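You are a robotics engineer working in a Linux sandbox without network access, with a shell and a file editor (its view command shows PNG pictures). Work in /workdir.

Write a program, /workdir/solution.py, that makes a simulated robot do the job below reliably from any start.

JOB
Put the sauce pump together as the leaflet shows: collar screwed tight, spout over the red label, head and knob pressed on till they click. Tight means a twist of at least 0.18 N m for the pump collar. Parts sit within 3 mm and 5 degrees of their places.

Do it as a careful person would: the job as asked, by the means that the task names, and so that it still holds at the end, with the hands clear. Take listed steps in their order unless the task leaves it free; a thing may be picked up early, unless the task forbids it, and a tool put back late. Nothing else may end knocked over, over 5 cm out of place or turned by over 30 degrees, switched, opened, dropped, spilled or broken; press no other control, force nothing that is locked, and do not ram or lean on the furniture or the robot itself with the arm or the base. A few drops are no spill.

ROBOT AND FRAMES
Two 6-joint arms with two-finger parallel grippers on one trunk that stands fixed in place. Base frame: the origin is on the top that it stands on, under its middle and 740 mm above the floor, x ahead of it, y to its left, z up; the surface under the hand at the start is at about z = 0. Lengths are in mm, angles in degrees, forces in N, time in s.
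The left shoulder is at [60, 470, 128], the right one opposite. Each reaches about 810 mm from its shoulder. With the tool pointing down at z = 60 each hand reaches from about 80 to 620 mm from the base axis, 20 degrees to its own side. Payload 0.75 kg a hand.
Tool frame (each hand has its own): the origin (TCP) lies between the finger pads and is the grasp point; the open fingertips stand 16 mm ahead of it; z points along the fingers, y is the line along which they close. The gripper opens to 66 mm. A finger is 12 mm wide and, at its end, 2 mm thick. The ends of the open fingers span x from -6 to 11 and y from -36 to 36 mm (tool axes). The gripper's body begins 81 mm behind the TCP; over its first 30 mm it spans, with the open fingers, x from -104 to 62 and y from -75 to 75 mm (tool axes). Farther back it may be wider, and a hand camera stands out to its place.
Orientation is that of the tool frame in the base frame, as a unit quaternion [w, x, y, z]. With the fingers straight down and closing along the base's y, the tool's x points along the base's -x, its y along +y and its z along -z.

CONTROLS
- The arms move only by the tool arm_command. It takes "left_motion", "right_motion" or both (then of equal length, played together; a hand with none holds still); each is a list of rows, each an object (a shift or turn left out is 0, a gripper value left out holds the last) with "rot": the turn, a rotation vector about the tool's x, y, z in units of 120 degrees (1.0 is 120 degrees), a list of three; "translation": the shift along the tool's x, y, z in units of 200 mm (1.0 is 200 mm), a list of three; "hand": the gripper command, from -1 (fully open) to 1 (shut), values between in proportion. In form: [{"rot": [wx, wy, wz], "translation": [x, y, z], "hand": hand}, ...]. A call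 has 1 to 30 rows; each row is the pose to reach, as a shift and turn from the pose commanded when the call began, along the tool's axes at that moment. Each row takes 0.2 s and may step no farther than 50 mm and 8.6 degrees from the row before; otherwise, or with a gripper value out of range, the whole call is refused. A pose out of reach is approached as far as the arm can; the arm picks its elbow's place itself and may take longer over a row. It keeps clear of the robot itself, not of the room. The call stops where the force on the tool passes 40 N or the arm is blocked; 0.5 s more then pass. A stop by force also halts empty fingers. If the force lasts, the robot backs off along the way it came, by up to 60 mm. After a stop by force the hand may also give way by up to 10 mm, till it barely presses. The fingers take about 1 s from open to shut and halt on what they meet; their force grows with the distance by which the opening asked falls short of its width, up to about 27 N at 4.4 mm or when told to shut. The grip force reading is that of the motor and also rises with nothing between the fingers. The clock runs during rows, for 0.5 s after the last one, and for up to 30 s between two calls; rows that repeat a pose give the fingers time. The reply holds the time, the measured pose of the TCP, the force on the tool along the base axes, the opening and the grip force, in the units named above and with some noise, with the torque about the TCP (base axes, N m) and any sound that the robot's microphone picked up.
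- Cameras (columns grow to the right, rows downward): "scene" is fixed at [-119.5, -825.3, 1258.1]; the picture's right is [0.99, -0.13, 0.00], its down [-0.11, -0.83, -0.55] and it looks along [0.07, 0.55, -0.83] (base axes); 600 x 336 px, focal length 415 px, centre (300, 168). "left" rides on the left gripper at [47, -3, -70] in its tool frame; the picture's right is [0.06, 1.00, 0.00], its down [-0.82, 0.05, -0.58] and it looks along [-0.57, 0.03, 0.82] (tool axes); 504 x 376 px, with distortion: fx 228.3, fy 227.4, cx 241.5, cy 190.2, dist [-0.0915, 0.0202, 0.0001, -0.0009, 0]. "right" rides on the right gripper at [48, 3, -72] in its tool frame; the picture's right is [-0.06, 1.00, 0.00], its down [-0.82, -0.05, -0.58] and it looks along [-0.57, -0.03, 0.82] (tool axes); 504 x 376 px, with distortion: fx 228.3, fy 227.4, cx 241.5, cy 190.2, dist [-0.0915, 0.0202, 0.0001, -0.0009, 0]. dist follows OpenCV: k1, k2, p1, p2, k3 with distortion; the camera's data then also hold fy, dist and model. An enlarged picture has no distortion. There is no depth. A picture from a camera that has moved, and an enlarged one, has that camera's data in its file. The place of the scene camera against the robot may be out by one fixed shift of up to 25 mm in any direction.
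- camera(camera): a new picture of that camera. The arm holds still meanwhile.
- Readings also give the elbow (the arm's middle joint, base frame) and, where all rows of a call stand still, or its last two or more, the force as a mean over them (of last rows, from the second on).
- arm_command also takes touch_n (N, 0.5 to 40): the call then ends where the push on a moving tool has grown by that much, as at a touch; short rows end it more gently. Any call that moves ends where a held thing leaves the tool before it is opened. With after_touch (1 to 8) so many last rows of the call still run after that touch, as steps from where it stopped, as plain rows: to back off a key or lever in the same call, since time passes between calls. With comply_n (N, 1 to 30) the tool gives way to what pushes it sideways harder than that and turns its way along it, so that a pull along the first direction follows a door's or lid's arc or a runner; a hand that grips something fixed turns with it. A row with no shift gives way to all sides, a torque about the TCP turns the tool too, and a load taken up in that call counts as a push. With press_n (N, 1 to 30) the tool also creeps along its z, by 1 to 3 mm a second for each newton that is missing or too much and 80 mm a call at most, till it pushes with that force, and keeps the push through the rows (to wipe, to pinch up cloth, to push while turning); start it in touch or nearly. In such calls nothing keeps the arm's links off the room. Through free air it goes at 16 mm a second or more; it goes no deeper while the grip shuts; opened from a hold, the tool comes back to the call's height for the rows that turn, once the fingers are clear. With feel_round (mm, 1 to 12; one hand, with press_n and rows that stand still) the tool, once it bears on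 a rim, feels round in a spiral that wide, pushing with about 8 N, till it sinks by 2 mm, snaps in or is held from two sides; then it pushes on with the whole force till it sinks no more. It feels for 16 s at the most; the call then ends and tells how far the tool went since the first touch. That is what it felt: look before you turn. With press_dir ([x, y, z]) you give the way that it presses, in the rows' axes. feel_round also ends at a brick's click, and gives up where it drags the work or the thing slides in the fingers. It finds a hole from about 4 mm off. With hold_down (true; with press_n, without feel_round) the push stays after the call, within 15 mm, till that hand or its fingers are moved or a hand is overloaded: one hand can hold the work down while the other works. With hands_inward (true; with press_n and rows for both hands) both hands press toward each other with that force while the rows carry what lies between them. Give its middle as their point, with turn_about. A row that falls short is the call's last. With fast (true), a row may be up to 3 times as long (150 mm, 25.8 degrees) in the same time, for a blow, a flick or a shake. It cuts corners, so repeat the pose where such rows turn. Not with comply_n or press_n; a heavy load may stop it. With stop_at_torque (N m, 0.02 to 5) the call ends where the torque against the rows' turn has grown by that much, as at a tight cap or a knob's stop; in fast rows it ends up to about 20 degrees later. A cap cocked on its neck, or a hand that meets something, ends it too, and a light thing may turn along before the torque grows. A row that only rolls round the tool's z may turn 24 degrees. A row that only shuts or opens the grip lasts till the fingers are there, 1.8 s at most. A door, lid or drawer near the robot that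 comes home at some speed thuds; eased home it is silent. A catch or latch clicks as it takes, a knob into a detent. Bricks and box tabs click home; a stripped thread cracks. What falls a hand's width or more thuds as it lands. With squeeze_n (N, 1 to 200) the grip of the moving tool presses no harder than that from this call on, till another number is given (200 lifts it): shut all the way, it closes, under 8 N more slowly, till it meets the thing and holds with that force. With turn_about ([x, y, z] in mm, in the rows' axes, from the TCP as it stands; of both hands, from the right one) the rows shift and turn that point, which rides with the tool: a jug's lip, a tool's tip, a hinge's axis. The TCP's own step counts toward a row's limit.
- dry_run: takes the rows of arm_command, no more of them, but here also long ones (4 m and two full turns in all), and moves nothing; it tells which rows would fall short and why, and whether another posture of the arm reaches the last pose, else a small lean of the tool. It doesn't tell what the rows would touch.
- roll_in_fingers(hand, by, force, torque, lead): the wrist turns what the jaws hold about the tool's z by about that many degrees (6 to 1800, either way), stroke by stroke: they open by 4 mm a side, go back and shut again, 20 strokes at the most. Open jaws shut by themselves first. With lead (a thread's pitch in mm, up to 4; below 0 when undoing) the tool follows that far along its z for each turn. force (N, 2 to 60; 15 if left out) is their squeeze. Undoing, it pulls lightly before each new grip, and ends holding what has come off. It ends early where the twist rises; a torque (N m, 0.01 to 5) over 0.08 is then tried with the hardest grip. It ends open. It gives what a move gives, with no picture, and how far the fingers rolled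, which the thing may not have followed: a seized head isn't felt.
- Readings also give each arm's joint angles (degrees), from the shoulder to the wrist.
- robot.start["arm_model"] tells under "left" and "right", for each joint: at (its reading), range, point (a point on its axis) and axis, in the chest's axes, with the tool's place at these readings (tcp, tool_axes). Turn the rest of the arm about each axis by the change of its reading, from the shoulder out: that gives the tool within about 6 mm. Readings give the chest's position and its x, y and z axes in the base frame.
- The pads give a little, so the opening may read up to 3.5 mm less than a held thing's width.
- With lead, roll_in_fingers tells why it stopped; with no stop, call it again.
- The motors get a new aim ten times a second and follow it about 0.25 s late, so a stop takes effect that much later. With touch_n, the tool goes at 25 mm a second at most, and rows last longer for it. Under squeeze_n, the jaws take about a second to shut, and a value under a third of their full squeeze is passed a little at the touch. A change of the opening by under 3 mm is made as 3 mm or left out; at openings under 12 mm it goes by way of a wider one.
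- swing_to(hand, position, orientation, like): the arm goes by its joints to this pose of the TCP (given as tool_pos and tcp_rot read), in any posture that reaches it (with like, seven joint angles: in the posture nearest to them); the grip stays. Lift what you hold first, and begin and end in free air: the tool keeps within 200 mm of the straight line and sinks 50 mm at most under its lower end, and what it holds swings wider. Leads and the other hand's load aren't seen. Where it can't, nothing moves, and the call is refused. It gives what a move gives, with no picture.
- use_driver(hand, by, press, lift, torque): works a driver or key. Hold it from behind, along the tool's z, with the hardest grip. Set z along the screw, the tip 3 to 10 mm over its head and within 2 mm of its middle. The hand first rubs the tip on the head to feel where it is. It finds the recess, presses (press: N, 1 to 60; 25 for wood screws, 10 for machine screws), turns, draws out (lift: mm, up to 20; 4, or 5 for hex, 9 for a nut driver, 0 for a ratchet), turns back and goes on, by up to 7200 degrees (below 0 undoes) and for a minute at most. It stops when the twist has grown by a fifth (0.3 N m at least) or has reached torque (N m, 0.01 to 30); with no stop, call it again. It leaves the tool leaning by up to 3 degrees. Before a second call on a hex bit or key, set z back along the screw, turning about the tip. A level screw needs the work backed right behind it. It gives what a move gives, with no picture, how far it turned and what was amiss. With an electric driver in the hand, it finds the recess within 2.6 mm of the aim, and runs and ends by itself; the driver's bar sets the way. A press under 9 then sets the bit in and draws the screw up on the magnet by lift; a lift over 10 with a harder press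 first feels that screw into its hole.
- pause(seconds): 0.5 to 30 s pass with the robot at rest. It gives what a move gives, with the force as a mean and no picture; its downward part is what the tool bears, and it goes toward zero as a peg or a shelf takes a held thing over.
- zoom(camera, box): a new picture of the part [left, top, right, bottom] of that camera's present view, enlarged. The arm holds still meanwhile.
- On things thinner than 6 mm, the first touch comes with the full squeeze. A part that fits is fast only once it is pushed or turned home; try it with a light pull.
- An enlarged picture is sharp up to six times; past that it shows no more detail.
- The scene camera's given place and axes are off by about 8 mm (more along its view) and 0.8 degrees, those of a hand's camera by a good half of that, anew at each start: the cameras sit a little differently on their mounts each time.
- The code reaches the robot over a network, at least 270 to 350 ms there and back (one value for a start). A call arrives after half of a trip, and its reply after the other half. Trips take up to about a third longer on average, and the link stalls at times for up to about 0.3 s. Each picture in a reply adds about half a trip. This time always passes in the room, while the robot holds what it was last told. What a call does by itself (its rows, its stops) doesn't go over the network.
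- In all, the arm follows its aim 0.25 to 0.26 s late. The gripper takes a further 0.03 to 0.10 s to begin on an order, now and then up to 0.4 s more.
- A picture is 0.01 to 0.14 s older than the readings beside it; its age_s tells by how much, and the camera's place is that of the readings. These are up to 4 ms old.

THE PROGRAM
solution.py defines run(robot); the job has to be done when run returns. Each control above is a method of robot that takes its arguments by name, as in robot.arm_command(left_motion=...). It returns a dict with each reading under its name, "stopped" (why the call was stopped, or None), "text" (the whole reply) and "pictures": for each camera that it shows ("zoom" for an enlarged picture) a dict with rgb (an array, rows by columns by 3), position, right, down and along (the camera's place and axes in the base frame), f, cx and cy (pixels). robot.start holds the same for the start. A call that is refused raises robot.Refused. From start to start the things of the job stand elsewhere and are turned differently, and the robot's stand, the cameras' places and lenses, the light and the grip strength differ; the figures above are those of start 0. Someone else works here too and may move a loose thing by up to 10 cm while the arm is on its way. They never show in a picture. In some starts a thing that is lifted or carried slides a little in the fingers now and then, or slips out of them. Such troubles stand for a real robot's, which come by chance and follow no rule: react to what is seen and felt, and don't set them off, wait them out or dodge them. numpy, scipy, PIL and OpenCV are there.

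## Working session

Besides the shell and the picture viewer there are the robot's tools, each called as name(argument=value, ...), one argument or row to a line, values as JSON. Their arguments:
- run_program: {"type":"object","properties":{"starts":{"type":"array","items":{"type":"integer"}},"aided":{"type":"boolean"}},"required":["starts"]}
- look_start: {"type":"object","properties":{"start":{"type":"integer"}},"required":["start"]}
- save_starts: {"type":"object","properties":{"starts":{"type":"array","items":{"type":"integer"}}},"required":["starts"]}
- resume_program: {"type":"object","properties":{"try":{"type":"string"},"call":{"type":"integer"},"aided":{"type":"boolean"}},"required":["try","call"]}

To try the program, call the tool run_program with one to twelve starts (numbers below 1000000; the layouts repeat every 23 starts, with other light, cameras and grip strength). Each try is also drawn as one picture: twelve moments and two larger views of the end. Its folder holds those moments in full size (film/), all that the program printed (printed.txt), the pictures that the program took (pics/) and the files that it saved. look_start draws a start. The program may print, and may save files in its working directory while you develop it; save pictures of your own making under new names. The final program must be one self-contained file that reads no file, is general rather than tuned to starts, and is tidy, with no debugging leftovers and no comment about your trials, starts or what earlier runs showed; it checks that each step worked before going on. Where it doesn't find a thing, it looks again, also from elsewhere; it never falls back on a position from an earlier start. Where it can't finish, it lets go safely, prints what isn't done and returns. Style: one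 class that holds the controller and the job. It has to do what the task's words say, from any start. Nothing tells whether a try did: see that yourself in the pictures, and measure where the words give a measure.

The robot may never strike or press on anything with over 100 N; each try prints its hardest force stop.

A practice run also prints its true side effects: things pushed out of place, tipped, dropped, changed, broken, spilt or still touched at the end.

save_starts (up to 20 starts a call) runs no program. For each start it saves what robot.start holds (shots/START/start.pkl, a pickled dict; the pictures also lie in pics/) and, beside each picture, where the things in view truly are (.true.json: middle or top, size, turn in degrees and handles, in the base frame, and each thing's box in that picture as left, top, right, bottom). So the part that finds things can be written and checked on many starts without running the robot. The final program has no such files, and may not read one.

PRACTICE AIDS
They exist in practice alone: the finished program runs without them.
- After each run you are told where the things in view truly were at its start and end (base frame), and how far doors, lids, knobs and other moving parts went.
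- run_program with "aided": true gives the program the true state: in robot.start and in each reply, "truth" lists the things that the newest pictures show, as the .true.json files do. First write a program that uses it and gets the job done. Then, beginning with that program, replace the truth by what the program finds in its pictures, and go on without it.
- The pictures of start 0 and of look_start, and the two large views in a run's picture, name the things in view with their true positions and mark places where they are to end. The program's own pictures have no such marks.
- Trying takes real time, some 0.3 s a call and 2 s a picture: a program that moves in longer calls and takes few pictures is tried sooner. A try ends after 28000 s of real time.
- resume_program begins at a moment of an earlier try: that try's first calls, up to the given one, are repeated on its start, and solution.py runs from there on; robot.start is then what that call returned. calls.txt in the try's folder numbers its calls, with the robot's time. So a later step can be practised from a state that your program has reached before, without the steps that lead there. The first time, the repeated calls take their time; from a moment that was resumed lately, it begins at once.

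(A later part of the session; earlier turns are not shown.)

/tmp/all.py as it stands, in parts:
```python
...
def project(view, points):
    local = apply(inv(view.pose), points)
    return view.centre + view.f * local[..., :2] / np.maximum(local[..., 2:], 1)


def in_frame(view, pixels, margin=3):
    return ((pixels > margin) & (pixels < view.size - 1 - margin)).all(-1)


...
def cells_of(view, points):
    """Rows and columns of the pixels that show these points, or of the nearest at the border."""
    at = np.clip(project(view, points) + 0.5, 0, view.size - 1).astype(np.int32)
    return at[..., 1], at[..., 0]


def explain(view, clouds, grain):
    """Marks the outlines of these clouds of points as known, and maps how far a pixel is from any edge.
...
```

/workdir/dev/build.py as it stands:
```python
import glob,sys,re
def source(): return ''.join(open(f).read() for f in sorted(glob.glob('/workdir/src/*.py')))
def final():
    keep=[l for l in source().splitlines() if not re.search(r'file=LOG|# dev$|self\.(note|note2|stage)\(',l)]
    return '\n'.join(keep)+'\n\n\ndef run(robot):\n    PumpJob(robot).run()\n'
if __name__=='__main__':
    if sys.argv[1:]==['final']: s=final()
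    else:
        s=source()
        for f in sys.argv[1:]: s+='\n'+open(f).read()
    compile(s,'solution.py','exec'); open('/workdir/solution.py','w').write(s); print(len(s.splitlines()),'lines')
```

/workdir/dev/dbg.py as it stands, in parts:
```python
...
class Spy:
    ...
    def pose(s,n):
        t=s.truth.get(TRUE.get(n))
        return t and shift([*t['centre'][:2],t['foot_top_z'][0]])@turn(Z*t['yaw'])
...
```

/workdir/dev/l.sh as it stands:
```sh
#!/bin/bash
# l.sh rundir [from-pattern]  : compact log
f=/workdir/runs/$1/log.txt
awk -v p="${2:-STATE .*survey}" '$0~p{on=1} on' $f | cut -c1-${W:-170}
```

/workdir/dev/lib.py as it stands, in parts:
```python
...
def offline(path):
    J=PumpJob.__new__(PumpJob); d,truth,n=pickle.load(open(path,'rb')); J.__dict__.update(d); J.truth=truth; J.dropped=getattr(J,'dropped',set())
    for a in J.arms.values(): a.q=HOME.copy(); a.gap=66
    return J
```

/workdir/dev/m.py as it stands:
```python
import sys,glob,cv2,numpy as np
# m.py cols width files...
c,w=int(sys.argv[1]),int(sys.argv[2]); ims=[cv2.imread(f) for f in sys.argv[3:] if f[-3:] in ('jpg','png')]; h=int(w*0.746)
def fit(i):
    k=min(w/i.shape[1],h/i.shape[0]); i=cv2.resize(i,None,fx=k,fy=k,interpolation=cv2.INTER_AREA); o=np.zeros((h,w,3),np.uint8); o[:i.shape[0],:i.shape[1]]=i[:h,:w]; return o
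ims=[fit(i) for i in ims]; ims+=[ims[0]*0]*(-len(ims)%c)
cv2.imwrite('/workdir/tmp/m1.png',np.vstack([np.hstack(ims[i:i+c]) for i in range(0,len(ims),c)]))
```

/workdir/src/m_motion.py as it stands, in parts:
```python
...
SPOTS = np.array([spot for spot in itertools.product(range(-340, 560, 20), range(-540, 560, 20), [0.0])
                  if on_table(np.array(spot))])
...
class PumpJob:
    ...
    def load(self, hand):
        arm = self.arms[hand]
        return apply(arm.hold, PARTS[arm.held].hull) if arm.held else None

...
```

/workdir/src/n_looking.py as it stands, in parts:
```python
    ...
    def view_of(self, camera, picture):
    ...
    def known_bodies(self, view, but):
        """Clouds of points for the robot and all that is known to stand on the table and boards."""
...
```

```bash
cd /workdir && W=165 dev/l.sh 039_start99 "^grip spring" | head -16; grep -n "^grip spring" -A14 runs/039_start99/log.txt | tail -15 | cut -c1-165; W=165 dev/l.sh 039_start92 "^grip collar" | head -22; ls runs/039_start99/fits | awk -F_ '$1>950 && $1<975 || $1>1170 && $1<1215' | grep jpg | tr '\n' ' '
```

```text
grip spring left (45, 44, 0) 44 0.96 
  fit 960 spring left 0.40/0.40 554 moved [-0.6 -0.6 -0.1  0.  -0.   0.1] tilt 89.9 vs truth [-0.8 -1.1 -0.8] 90
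  fit 962 spring left 0.36/0.36 625 moved [-1.1 -0.5  0.3 -0.   0.   0.5] tilt 89.9 vs truth [-1.8 -1.5 -0.5] 90
  steer left 2 [2.3, 0.8]
  steer left 1.5 [1.9, 0.7]
at grip [ 0.69 -0.11 -0.29 -0.22  0.02 -0.25]
gap 22.4 24 31.4
stopped stopped in row 7 (left hand): the held thing left the tool; the commanded pose is now the measured one
TROUBLE the left hand was stopped 
cpu 388 mem 397
STATE 968_trouble call 968
  fit 992 spring scene 0.42/0.42 534 moved [-1.5  1.3  0.2  0.1 -0.8 12.6] tilt 89.4 vs truth [ 1.  -1.3 -0.6] 90
  fit 993 spring scene 0.38/0.38 542 moved [ 2.2  8.4 -0.   0.5  0.3 -8.4] tilt 90.2 vs truth [-1.9 -4.3 -0.8] 90
  fit 994 spring scene 0.15/0.07 532 moved [ 2.8  2.7 -0.1  0.   0.   1.7] tilt 90.0 vs truth [15.  33.5 -0.9] 90
  fit 995 spring scene 0.14/0.11 534 moved [-1.3  0.7  0.1  0.   0.  -0. ] tilt 0.0 vs truth [ -9.7 -16.2  19.1] 90
  fit 996 spring scene 0.17/0.08 536 moved [ 2.8 -7.5 -0.2  0.   0.   0. ] tilt 0.0 vs truth [ -5.3 -25.5  18.8] 90
387:grip spring left (45, 54, 0) 34 1.04 
388-  fit 1168 spring left 0.35/0.35 534 moved [-2.2 -2.3  0.1  0.  -0.   0.1] tilt 89.9 vs truth [-0.5 -2.4 -0.6] 90
389-  fit 1170 spring left 0.34/0.34 605 moved [ 0.2  0.7  0.2 -0.   0.  -0.2] tilt 90.0 vs truth [-0.2 -1.6 -0.4] 90
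390-  steer left 2 [0.4]
391-  steer left 2.5 [1.8]
392-at grip [-1.58 -0.61 -1.4   0.27  0.25 -0.58]
393-gap 22.4 24 32.3
394-  fit 1175 spring left 0.43/0.43 578 moved [-0.6 -0.7  0.5  0.1 -0.1 -0.1] tilt 90.1 vs truth [-1.3 -1.5  0.8] 90
395-  fit 1179 spring left 0.40/0.40 567 moved [ 0.  -0.3 -0.2 -0.5 -0.1  0. ] tilt 0.7 vs truth [ 0.5 -1.2 -1.6] 0
396-  fit 1180 cylinder left 0.76/0.76 72 moved [ 0.7  0.4 -0.   0.   0.   0. ] tilt 0.0 vs truth [ 0.1 -0.5 -0. ] 0
397-  fit 1183 spring left 0.41/0.41 570 moved [-0.  -0.   0.2  0.3  0.2  0. ] tilt 0.4 vs truth [-0.4 -1.5 -1.7] 1
398-  steer left 0.9 [2.5, 2.4, 1.2, 1.1, 1.6, 0.9, 1.3, 0.5]
399-  fit 1192 spring left 0.41/0.41 567 moved [ 0.6 -0.7  0.9 -0.4 -0.7 -0.2] tilt 0.8 vs truth [ 1.3 -2.2 -0.3] 1
400-  steer left 0.9 [1.0, 0.6]
401-  fit 1195 spring left 0.38/0.38 573 moved [-0.4  0.8 -0.9  0.4  0.3  0.1] tilt 0.6 vs truth [ 0.2 -1.5 -0.8] 1
grip collar right (30, 15, 0) 66.0 0.76 
  dry right hand would fall short: row 27, 28 (row 27: the arm would meet the robot's body; short by 26.0 mm and 10.0 degrees; no clear posture reaches the last pose
  dry right hand would fall short: row 20 (row 20: the arm would meet the robot's body; short by 61.0 mm and 55.0 degrees; no clear posture reaches the last pose fro
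  dry right hand would fall short: row 30 (row 30: the arm would meet the robot's body; short by 31.0 mm and 156.0 degrees; no clear posture reaches the last pose fr
  dry right hand would fall short: row 21 (row 21: the arm would meet the robot's body; short by 21.0 mm and 97.0 degrees; no clear posture reaches the last pose fro
  dry right hand would fall short: row 28 (row 28: the arm would meet the robot's body; short by 20.0 mm and 91.0 degrees; no clear posture reaches the last pose fro
  dry right hand would fall short: row 27, 28 (row 27: the arm would meet the robot's body; short by 31.0 mm and 12.0 degrees; no clear posture reaches the last pose
  dry right hand would fall short: row 28, 29 (row 28: the arm would meet the robot's body; short by 22.0 mm and 10.0 degrees; no clear posture reaches the last pose
  dry right hand would fall short: row 27, 28 (row 27: the arm would meet the robot's body; short by 33.0 mm and 14.0 degrees; no clear posture reaches the last pose
  dry right hand would fall short: row 28, 29 (row 28: the arm would meet the robot's body; short by 41.0 mm and 24.0 degrees; no clear posture reaches the last pose
  dry right hand would fall short: row 28, 29 (row 28: the arm would meet the robot's body; short by 40.0 mm and 16.0 degrees; no clear posture reaches the last pose
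  dry right hand would fall short: row 22 (row 22: the arm would meet the robot's body; short by 41.0 mm and 76.0 degrees; no clear posture reaches the last pose fro
  dry right hand would fall short: row 30 (row 30: the arm would meet the robot's body; short by 30.0 mm and 78.0 degrees; no clear posture reaches the last pose fro
  dry right hand would fall short: row 28, 29 (row 28: the arm would meet the robot's body; short by 14.0 mm and 4.0 degrees; no clear posture reaches the last pose 
  dry right hand would fall short: row 24, 25, 26, 27, 28 (row 24: the arm would meet the robot's body; short by 17.0 mm and 7.0 degrees; no clear posture reaches th
  dry right hand would fall short: row 21 (row 21: the arm would meet the robot's body; short by 61.0 mm and 231.0 degrees; no clear posture reaches the last pose fr
  dry right hand would fall short: row 27, 28, 29 (row 27: the arm would meet the robot's body; short by 15.0 mm and 5.0 degrees; no clear posture reaches the last p
  dry right hand would fall short: row 21 (row 21: the arm would meet the robot's body; short by 40.0 mm and 96.0 degrees; no clear posture reaches the last pose fro
  dry right hand would fall short: row 28, 29 (row 28: the arm would meet the robot's body; short by 4.0 mm and 1.0 degrees; no clear posture reaches the last pose f
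  dry right hand would fall short: row 29 (row 29: the arm would meet the robot's body; short by 41.0 mm and 102.0 degrees; no clear posture reaches the last pose fr
  dry right hand would fall short: row 27, 28 (row 27: the arm would meet the robot's body; short by 20.0 mm and 8.0 degrees; no clear posture reaches the last pose 
  dry right hand would fall short: row 28, 29 (row 28: the arm would meet the robot's body; short by 38.0 mm and 14.0 degrees; no clear posture reaches the last pose
0952_114_spring.jpg 0954_115_spring.jpg 0955_116_spring.jpg 0960_117_spring.jpg 0962_118_spring.jpg 1175_176_spring.jpg 1179_177_spring.jpg 1180_178_cylinder.jpg 1183_179_spring.jpg 1192_180_spring.jpg 1195_181_spring.jpg 1203_182_spring.jpg 1213_183_spring.jpg 
```

```bash
cd /workdir && W=165 dev/l.sh 039_start92 "^grip collar" | grep -v "  dry" | head -24; ls runs/039_start99/pics | tail -3; ls runs/039_start99/ runs/039_start99/film | head -40 | tr '\n' ' '; python3 dev/m.py 2 700 runs/039_start99/fits/0960_117_spring.jpg runs/039_start99/fits/0962_118_spring.jpg runs/039_start99/fits/1168*.jpg runs/039_start99/fits/1175_176_spring.jpg
```

```text
grip collar right (30, 15, 0) 66.0 0.76 
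  SHORT right hand out of reach, approached as far as the arm can: row 24 (row 24: the arm would meet the robot's body; short by 13.0 mm and 4.0 degrees)
  fit 728 collar right 0.72/0.72 262 moved [ 0.1  0.8  0.3  0.  -0.   0. ] tilt 12.5 vs truth [ 2.1 -0.5  0. ] 12
  SHORT right hand out of reach, approached as far as the arm can: row 1 (row 1: the arm would meet the robot's body; short by 14.0 mm and 2.0 degrees)
  fit 730 collar right 0.70/0.70 302 moved [ 0.2  0.   0.1 -0.  -0.  -0.2] tilt 12.5 vs truth [ 2.4 -0.5  0.1] 12
  SHORT right hand out of reach, approached as far as the arm can: row 1 (row 1: the arm would meet the robot's body; short by 34.0 mm and 8.0 degrees)
  SHORT right hand out of reach, approached as far as the arm can: row 1 (row 1: the arm would meet the robot's body; short by 36.0 mm and 8.0 degrees)
  steer right 2 [93.7, 93.5, 93.4]
TROUBLE the right hand does not get to its place 
cpu 255 mem 453
STATE 733_trouble call 733
grip collar right (-45, 15, 0) 66.0 0.69 
  fit 798 collar right 0.69/0.69 276 moved [ 0.  -1.   0.2 -0.  -0.  -0.8] tilt 12.5 vs truth [ 2.4 -1.5  0.3] 12
  fit 800 collar right 0.62/0.62 308 moved [-0.3  0.1 -0.  -0.  -0.  -0.1] tilt 12.4 vs truth [ 2.1 -1.4  0.3] 12
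  steer right 2 [2.4, 1.8]
  steer right 1.5 [1.2]
at grip [-1.04  0.54 -0.02 -0.03  0.19 -0.05]
gap 52.6 54 33.5
  fit 806 collar right 0.64/0.64 283 moved [-0.   0.5 -0.  -0.1 -0.4 -0.2] tilt 12.5 vs truth [ 1.5 -1.2  0.8] 13
  fit 809 collar right 0.72/0.58 279 moved [ 0.1  0.  -0.   0.2 -0.1  0.1] tilt 0.1 vs truth [0.8 0.1 0.3] 1
  fit 810 piston right 0.71/0.71 200 moved [-0.4  0.   0.  -0.2 -0.1  0. ] tilt 0.2 vs truth [ 1.6 -0.3  0. ] 0
  fit 814 collar right 0.68/0.55 280 moved [ 1.3 -0.3  0.1 -0.1  0.2 -0.1] tilt 0.2 vs truth [ 0.8 -0.4  0.9] 1
  steer right 0.9 [0.8]
  fit 816 collar right 0.67/0.60 280 moved [ 0.  -0.   0.1 -0.  -0.2 -0. ] tilt 0.1 vs truth [1.5 0.2 0.6] 1
990_zoom.png
998_zoom.json
998_zoom.png
runs/039_start99/: calls.txt film film.png fits log.txt pics printed.txt solution.py state_1093_trouble.pkl state_1231_spring.pkl state_1287_piston.pkl state_1397_collar.pkl state_1495_ring.pkl state_1570_head.pkl state_1642_knob.pkl state_1644_clear_away.pkl state_186_survey.pkl state_231_lid.pkl state_297_cylinder.pkl state_334_ball.pkl state_437_trouble.pkl state_546_trouble.pkl state_649_trouble.pkl state_758_trouble.pkl state_856_trouble.pkl state_968_trouble.pkl  runs/039_start99/film: 00_0s.png 01_53s.png 02_114s.png 03_297s.png 04_469s.png 05_729s.png 06_1004s.png 07_1242s.png 08_1531s.png 09_2102s.png 10_2596s.png 
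```

View /workdir/tmp/m1.png

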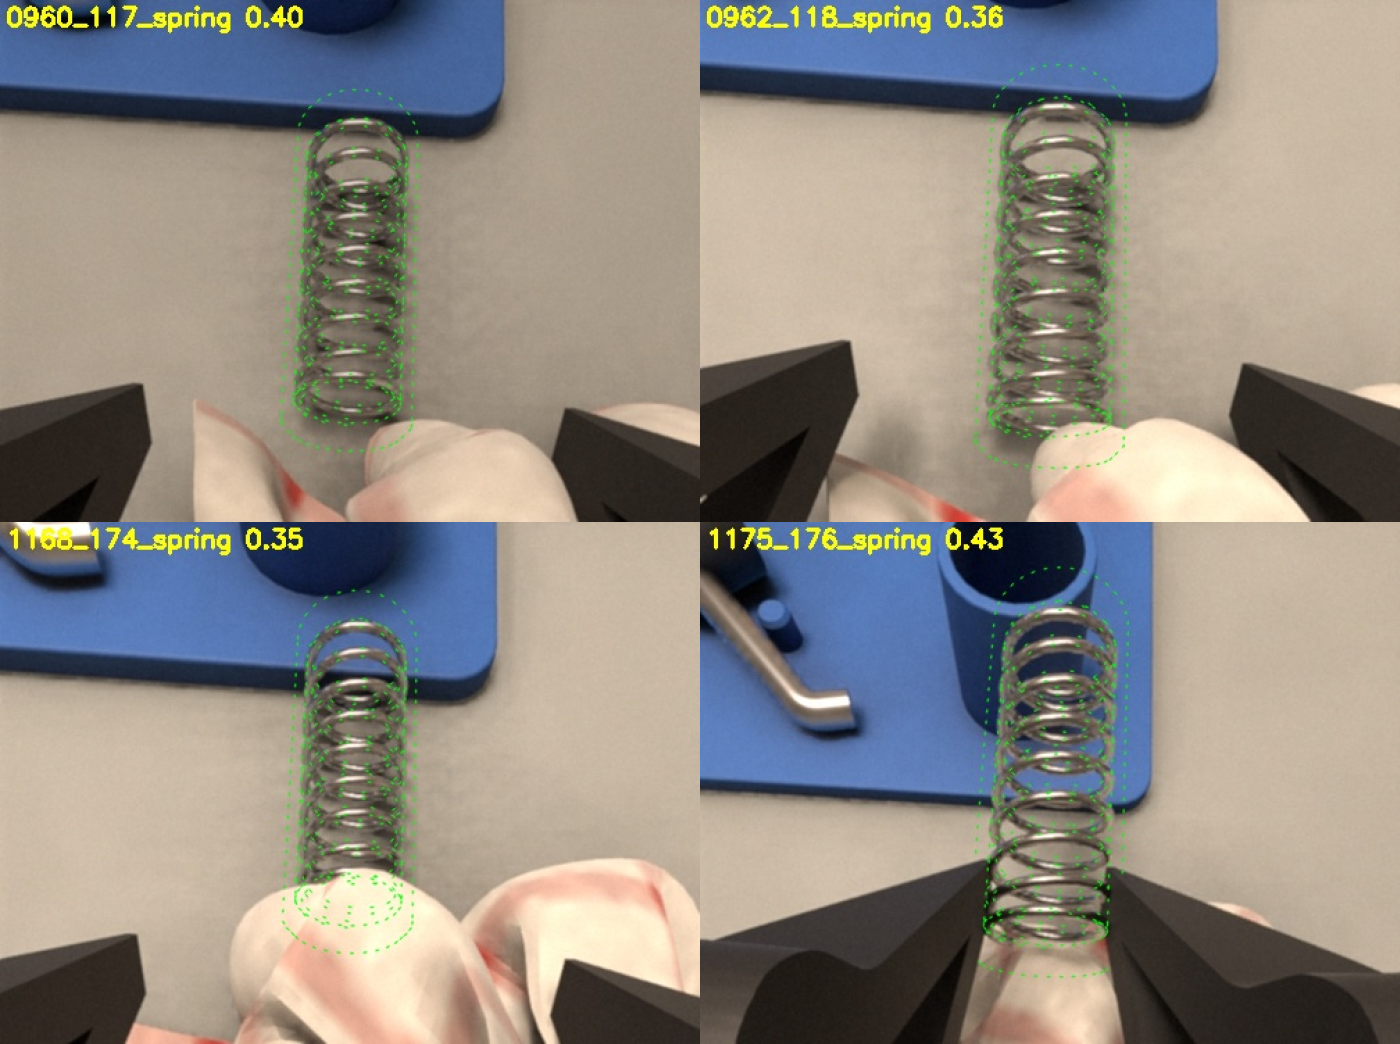

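```bash
cd /workdir && cat > tmp/cl.py <<'E'
import json,glob,numpy as np,cv2,sys
out=[]
for run,c in [('039_start99',(397,453)),('039_start86',(326,383)),('039_start96',(432,489)),('039_start104',(397,453)),('039_start92',(326,383)),('039_start100',(432,489))]:
    best=None
    for f in sorted(glob.glob(f'runs/{run}/pics/*_zoom.json'))[:400]:
        j=json.load(open(f)); j=j.get('camera',j) if isinstance(j.get('camera'),dict) else j
        p=np.array(j['position'])
        if p[2]<1000: continue
        d=np.array([*c,20])-p; z=d@j['along']; u=j['cx']+j['f']*(d@j['right'])/z; v=j['cy']+j['f']*(d@j['down'])/z
        im=cv2.imread(f[:-5]+'.png'); h,w=im.shape[:2]
        s=np.hypot(u/w-.5,v/h-.5)
        if best is None or s<best[0]: best=(s,f[:-5]+'.png')
    out.append(best[1])
print(*out)
E
python3 dev/m.py 3 600 $(python3 tmp/cl.py)
```

```text
Traceback (most recent call last):
  File "/workdir/tmp/cl.py", line 13, in <module>
    out.append(best[1])
               ~~~~^^^
TypeError: 'NoneType' object is not subscriptable
Traceback (most recent call last):
  File "/workdir/dev/m.py", line 6, in <module>
    ims=[fit(i) for i in ims]; ims+=[ims[0]*0]*(-len(ims)%c)
                                     ~~~^^^
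IndexError: list index out of range
```

View /workdir/tmp/m1.png

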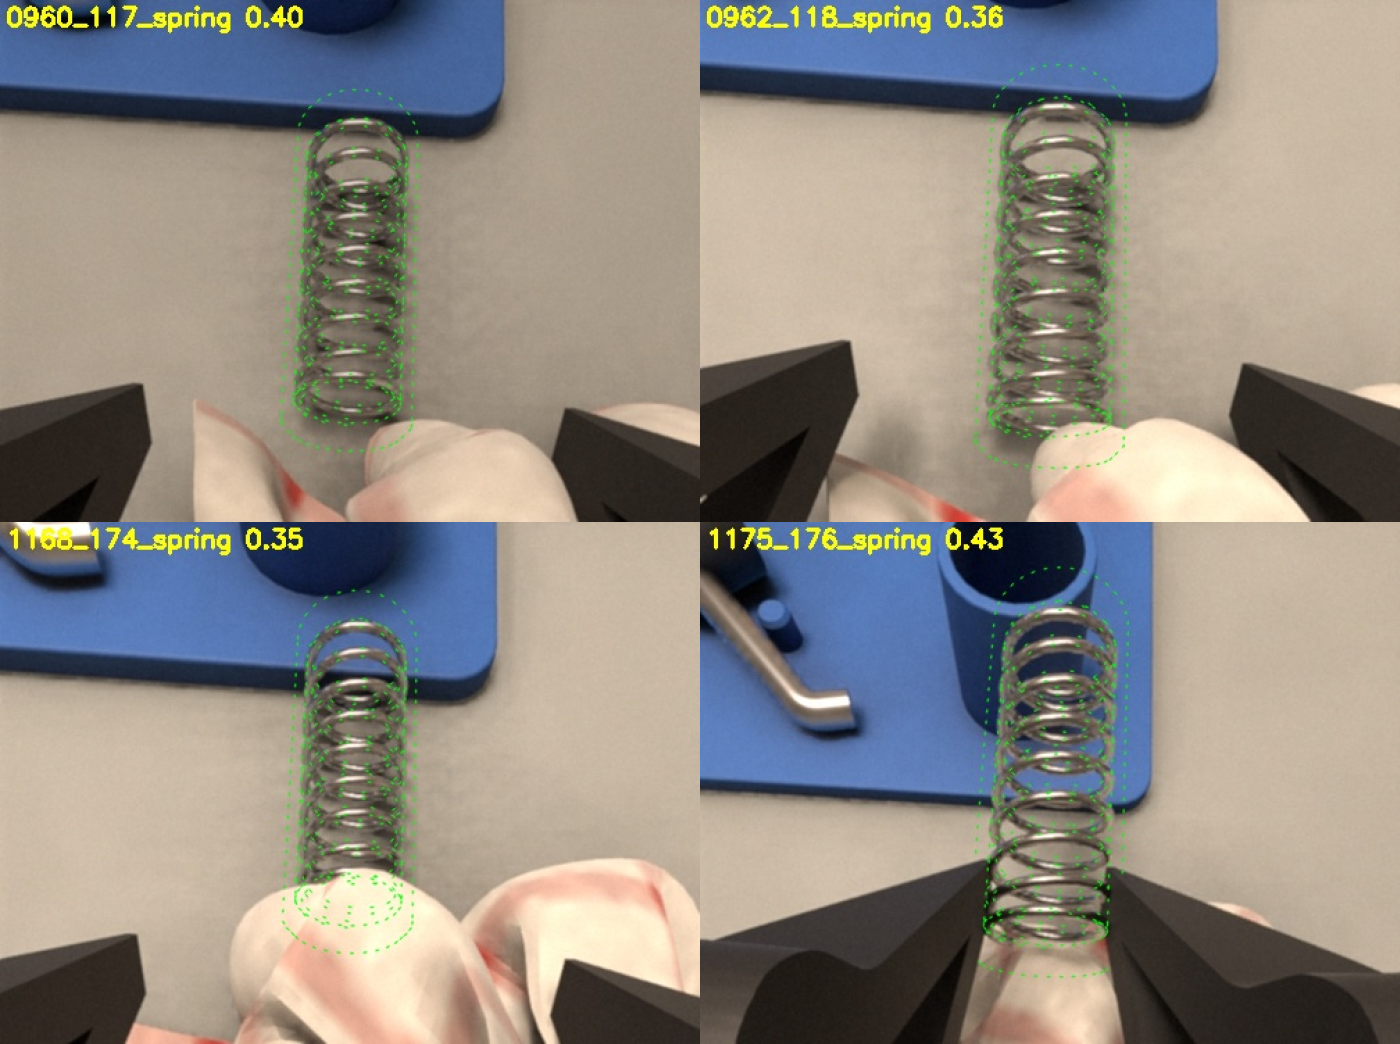

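```bash
cd /workdir && for r in 039_start99 039_start86 039_start96; do ls runs/$r/pics | wc -l; ls runs/$r/pics | grep png | head -12 | tr '\n' ' '; echo; done; cat runs/039_start99/pics/998_zoom.json | head -c 600; echo; python3 dev/m.py 2 900 shots/7/pics/000_scene.png shots/4/pics/000_scene.png shots/12/pics/000_scene.png shots/26/pics/000_scene.png
```

```text
1090
000_left.png 000_right.png 000_scene.png 001_left.png 004_right.png 008_scene.png 009_zoom.png 011_zoom.png 012_zoom.png 013_zoom.png 015_zoom.png 016_zoom.png 
898
000_left.png 000_right.png 000_scene.png 001_left.png 004_right.png 008_scene.png 009_zoom.png 011_zoom.png 012_zoom.png 013_zoom.png 015_zoom.png 016_zoom.png 
406
000_left.png 000_right.png 000_scene.png 001_left.png 004_right.png 008_scene.png 009_zoom.png 011_zoom.png 012_zoom.png 013_zoom.png 015_zoom.png 016_zoom.png 
{"position": [-154.5, -202.5, 205.8], "right": [0.57, 0.8217, 0.0085], "down": [0.4756, -0.3383, 0.812], "along": [0.67, -0.4587, -0.5836], "f": 292.0, "cx": 253.2, "cy": 271.2, "age_s": 0.017}
```

View /workdir/tmp/m1.png

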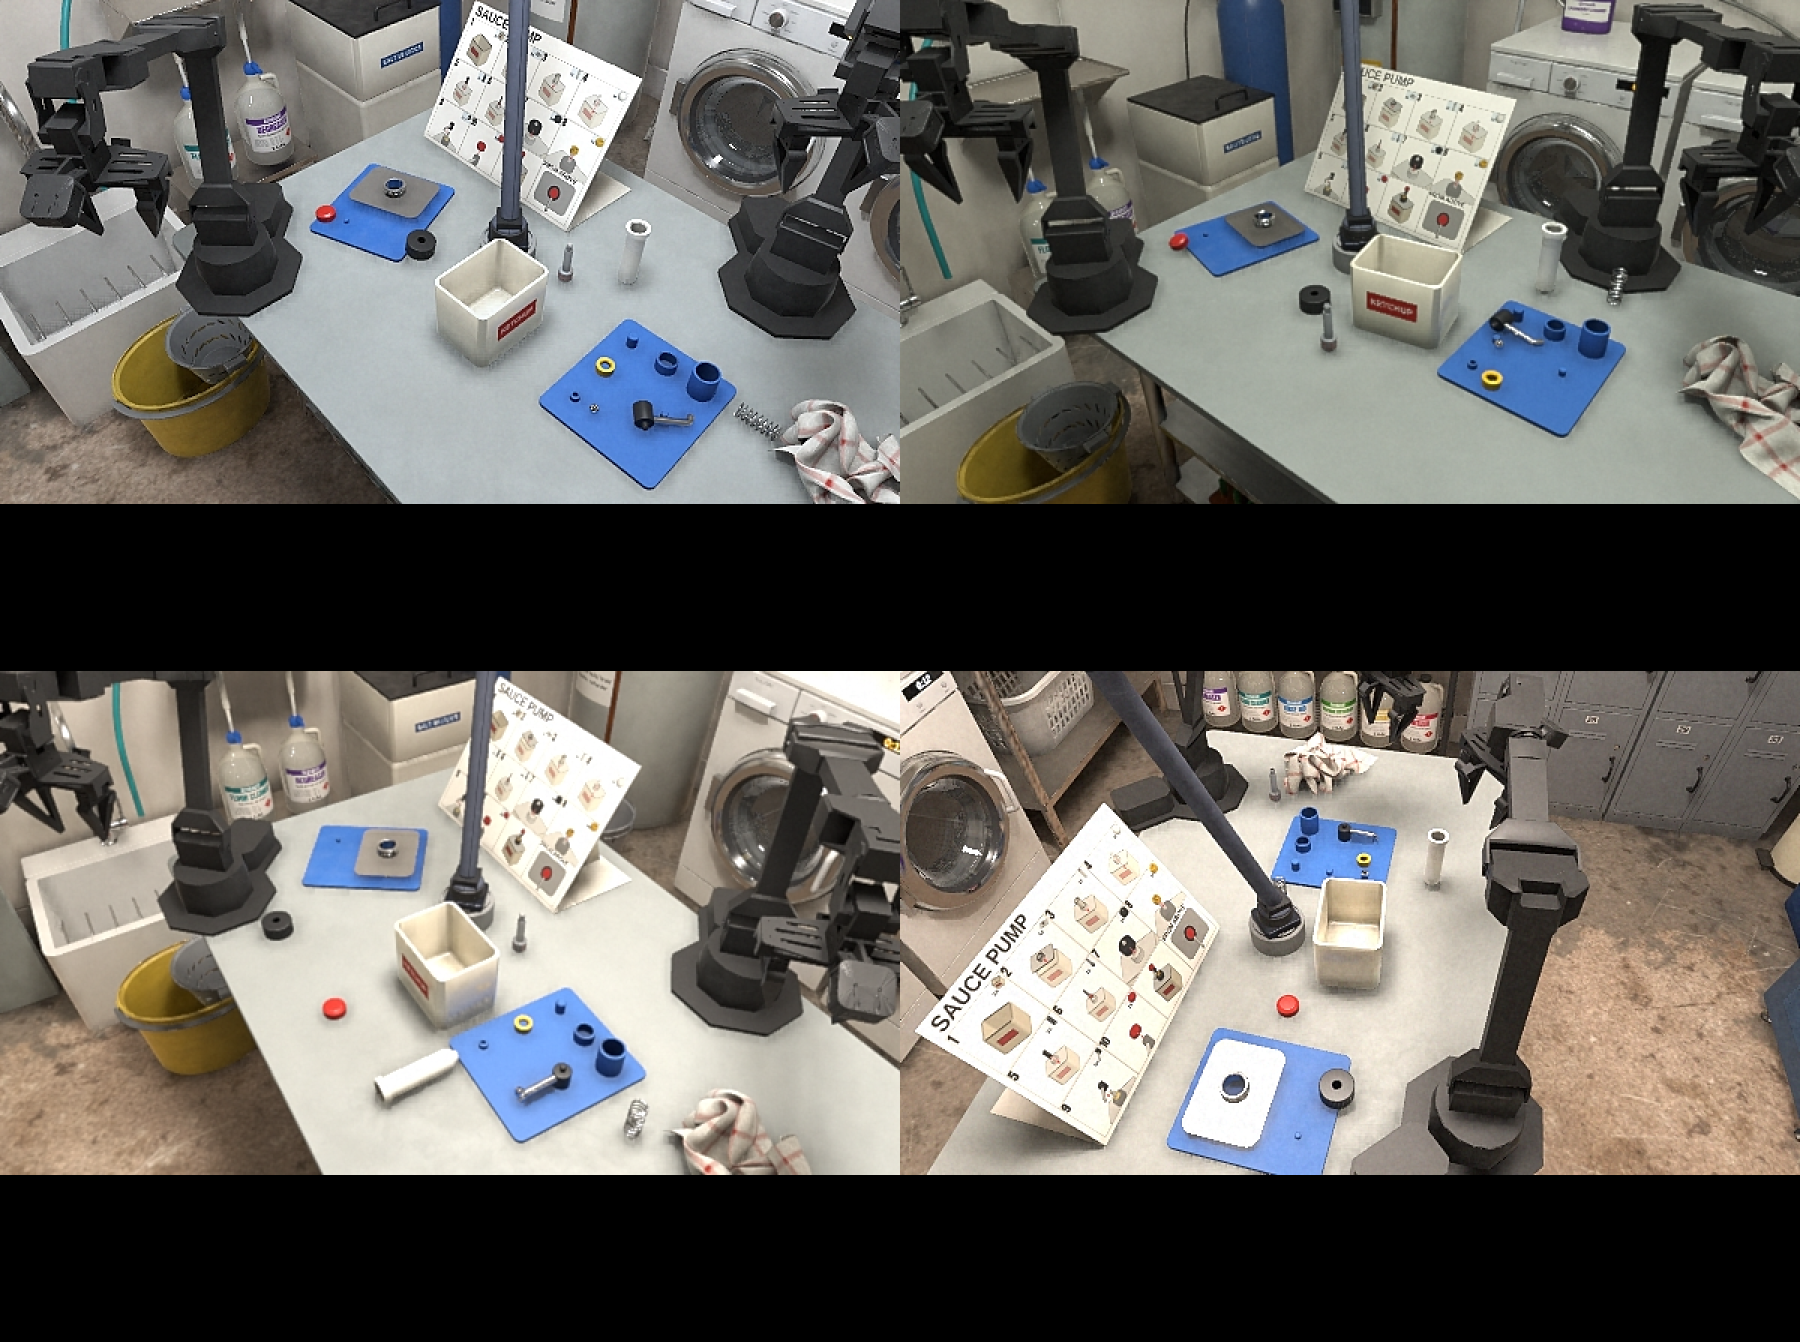

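```bash
cd /workdir && cat dev/lib.py | cut -c1-220; cat tmp/bench.py | cut -c1-200 | head -40
```

```text
import glob,pickle,sys; sys.path.insert(0,"/workdir/dev")
import build; _s=build.source().replace("open('log.txt', 'w', buffering=1)",'sys.stdout'); open('/tmp/all.py','w').write(_s); exec(compile(_s,'/tmp/all.py','exec'))
sys.path.insert(0,'/workdir'); from tools_mont import mont
np.set_printoptions(precision=2,suppress=True,linewidth=160)
def picpose(p):
    T=np.eye(4); R=np.array([p['right'],p['down'],p['along']]).T; u,_,v=np.linalg.svd(R); T[:3,:3]=u@v; T[:3,3]=p['position']; return T
def viewof(p): return make_view(p,picpose(p))
def draw(view,items,k=1,dots=False):
    im=cv2.resize(view.rgb[...,::-1].copy(),None,fx=k,fy=k,interpolation=cv2.INTER_CUBIC)
    for shape,T,col in items:
        e=edges_seen(view,shape,T,pitch=5)
        for p,a in zip(e.pixels,e.along):
            p=(p+0.5)*k-0.5
            cv2.line(im,tuple(((p-a)*16).astype(int)),tuple(((p+a)*16).astype(int)),col,1,cv2.LINE_AA,4)
    return im
def readpose(r,h):
    q=r[h+'_tcp_rot']; T=np.eye(4); T[:3,:3]=Rotation.from_quat([*q[1:],q[0]]).as_matrix(); T[:3,3]=r[h+'_tool_pos']; return T
def truthpose(t,foot=True):
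    return shift([*t['centre'][:2],t['foot_top_z'][0] if foot else t['centre'][2]])@turn(Z*t['yaw'])
def unslim(d):
    v=make_view(dict(rgb=d['rgb'],f=d['f'],cx=d['cx'],cy=d['cy']),d['pose']); v.camera=d['camera']; v.tool=d.get('tool')
    if v.tool is not None: v.screens=[(fingers(d.get('gap',66)),v.tool)]
    return v
TRUE={'crock':'sauce crock','lid':'crock lid','cylinder':'pump cylinder','ball':'valve ball','spring':'pump spring','piston':'pump piston','ring':'portion ring','collar':'pump collar','head':'spout head','knob':'pump kno
def offline(path):
    J=PumpJob.__new__(PumpJob); d,truth,n=pickle.load(open(path,'rb')); J.__dict__.update(d); J.truth=truth; J.dropped=getattr(J,'dropped',set())
    for a in J.arms.values(): a.q=HOME.copy(); a.gap=66
    return J
# offline planning benchmark: python3 tmp/bench.py part1,part2 [mod rem]
import sys,time; sys.path.insert(0,'dev')
from lib import *
import re
states={}
for f in sorted(glob.glob('runs/0[2-9]*/state_*_survey.pkl')+glob.glob('runs/0[2-9]*/state_*_found.pkl')):
    states[int(re.search(r'start(\d+)',f)[1])%23]=f
names=sys.argv[1].split(',') if sys.argv[1]!='all' else STEPS
mod,rem=(int(sys.argv[2]),int(sys.argv[3])) if len(sys.argv)>2 else (1,0)
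for L,f in sorted(states.items()):
    if L%mod!=rem: continue
    J=offline(f); J.reaches=lambda *a:True; J.failures=0; out=[]; J.mounted=[]
    if not hasattr(J,'rng'): J.rng=np.random.default_rng(0)
    for name in STEPS:
        if name in names and name in J.places:
            t=time.time(); g=J.choose_grip(name)
            out.append(f'{name[:3]} '+(f'{g.hand[0]}{g.kind[:3]}{g.gap:.0f} {g.worth:.2f}' if g else 'NONE').replace(', ',',')+(f' {time.time()-t:.0f}s' if time.time()-t>8 else ''))
        J.places[name]=J.seat(name); J.mounted.append(name)
    print('L',L,'; '.join(out),flush=True)
```

```bash
cd /workdir && cat > tmp/cl.py <<'E'
import sys,json; sys.path.insert(0,'dev')
from lib import *
ims=[]
for run in sys.argv[1:]:
    J=offline(glob.glob(f'runs/{run}/state_*_survey.pkl')[0])
    f=sorted(glob.glob(f'runs/{run}/pics/0*_scene.png'))[1]; p=json.load(open(f[:-4]+'.json')); p['rgb']=cv2.imread(f)[...,::-1].copy()
    view=J.view_of('scene',p); crock=J.places['crock'][:3,3]
    grain=norm(crock-view.pose[:3,3])/view.f
    explain(view,J.known_bodies(view,None),grain)
    dense=cv2.GaussianBlur((view.calm==0).astype(np.float32),(0,0),12/grain)
    pts=SPOTS+10*Z
    v=dense[cells_of(view,pts)]*in_frame(view,project(view,pts))
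    im=cv2.resize(view.rgb[...,::-1].copy(),None,fx=1.5,fy=1.5)
    for q,a in zip(project(view,pts),v):
        if a>0.25: cv2.circle(im,tuple((q*1.5).astype(int)),3,(0,0,255) if a>0.45 else (0,255,255),-1)
    ims.append(im); print(run,(v>0.25).sum(),(v>0.45).sum())
cv2.imwrite('tmp/m1.png',np.vstack([np.hstack(ims[i:i+2]) for i in range(0,len(ims),2)]))
E
python3 tmp/cl.py 039_start99 039_start86 039_start96 039_start104 039_start92 039_start105
```

```text
039_start99 268 132
039_start86 335 206
039_start96 188 47
039_start104 269 108
039_start92 284 152
039_start105 256 75
```

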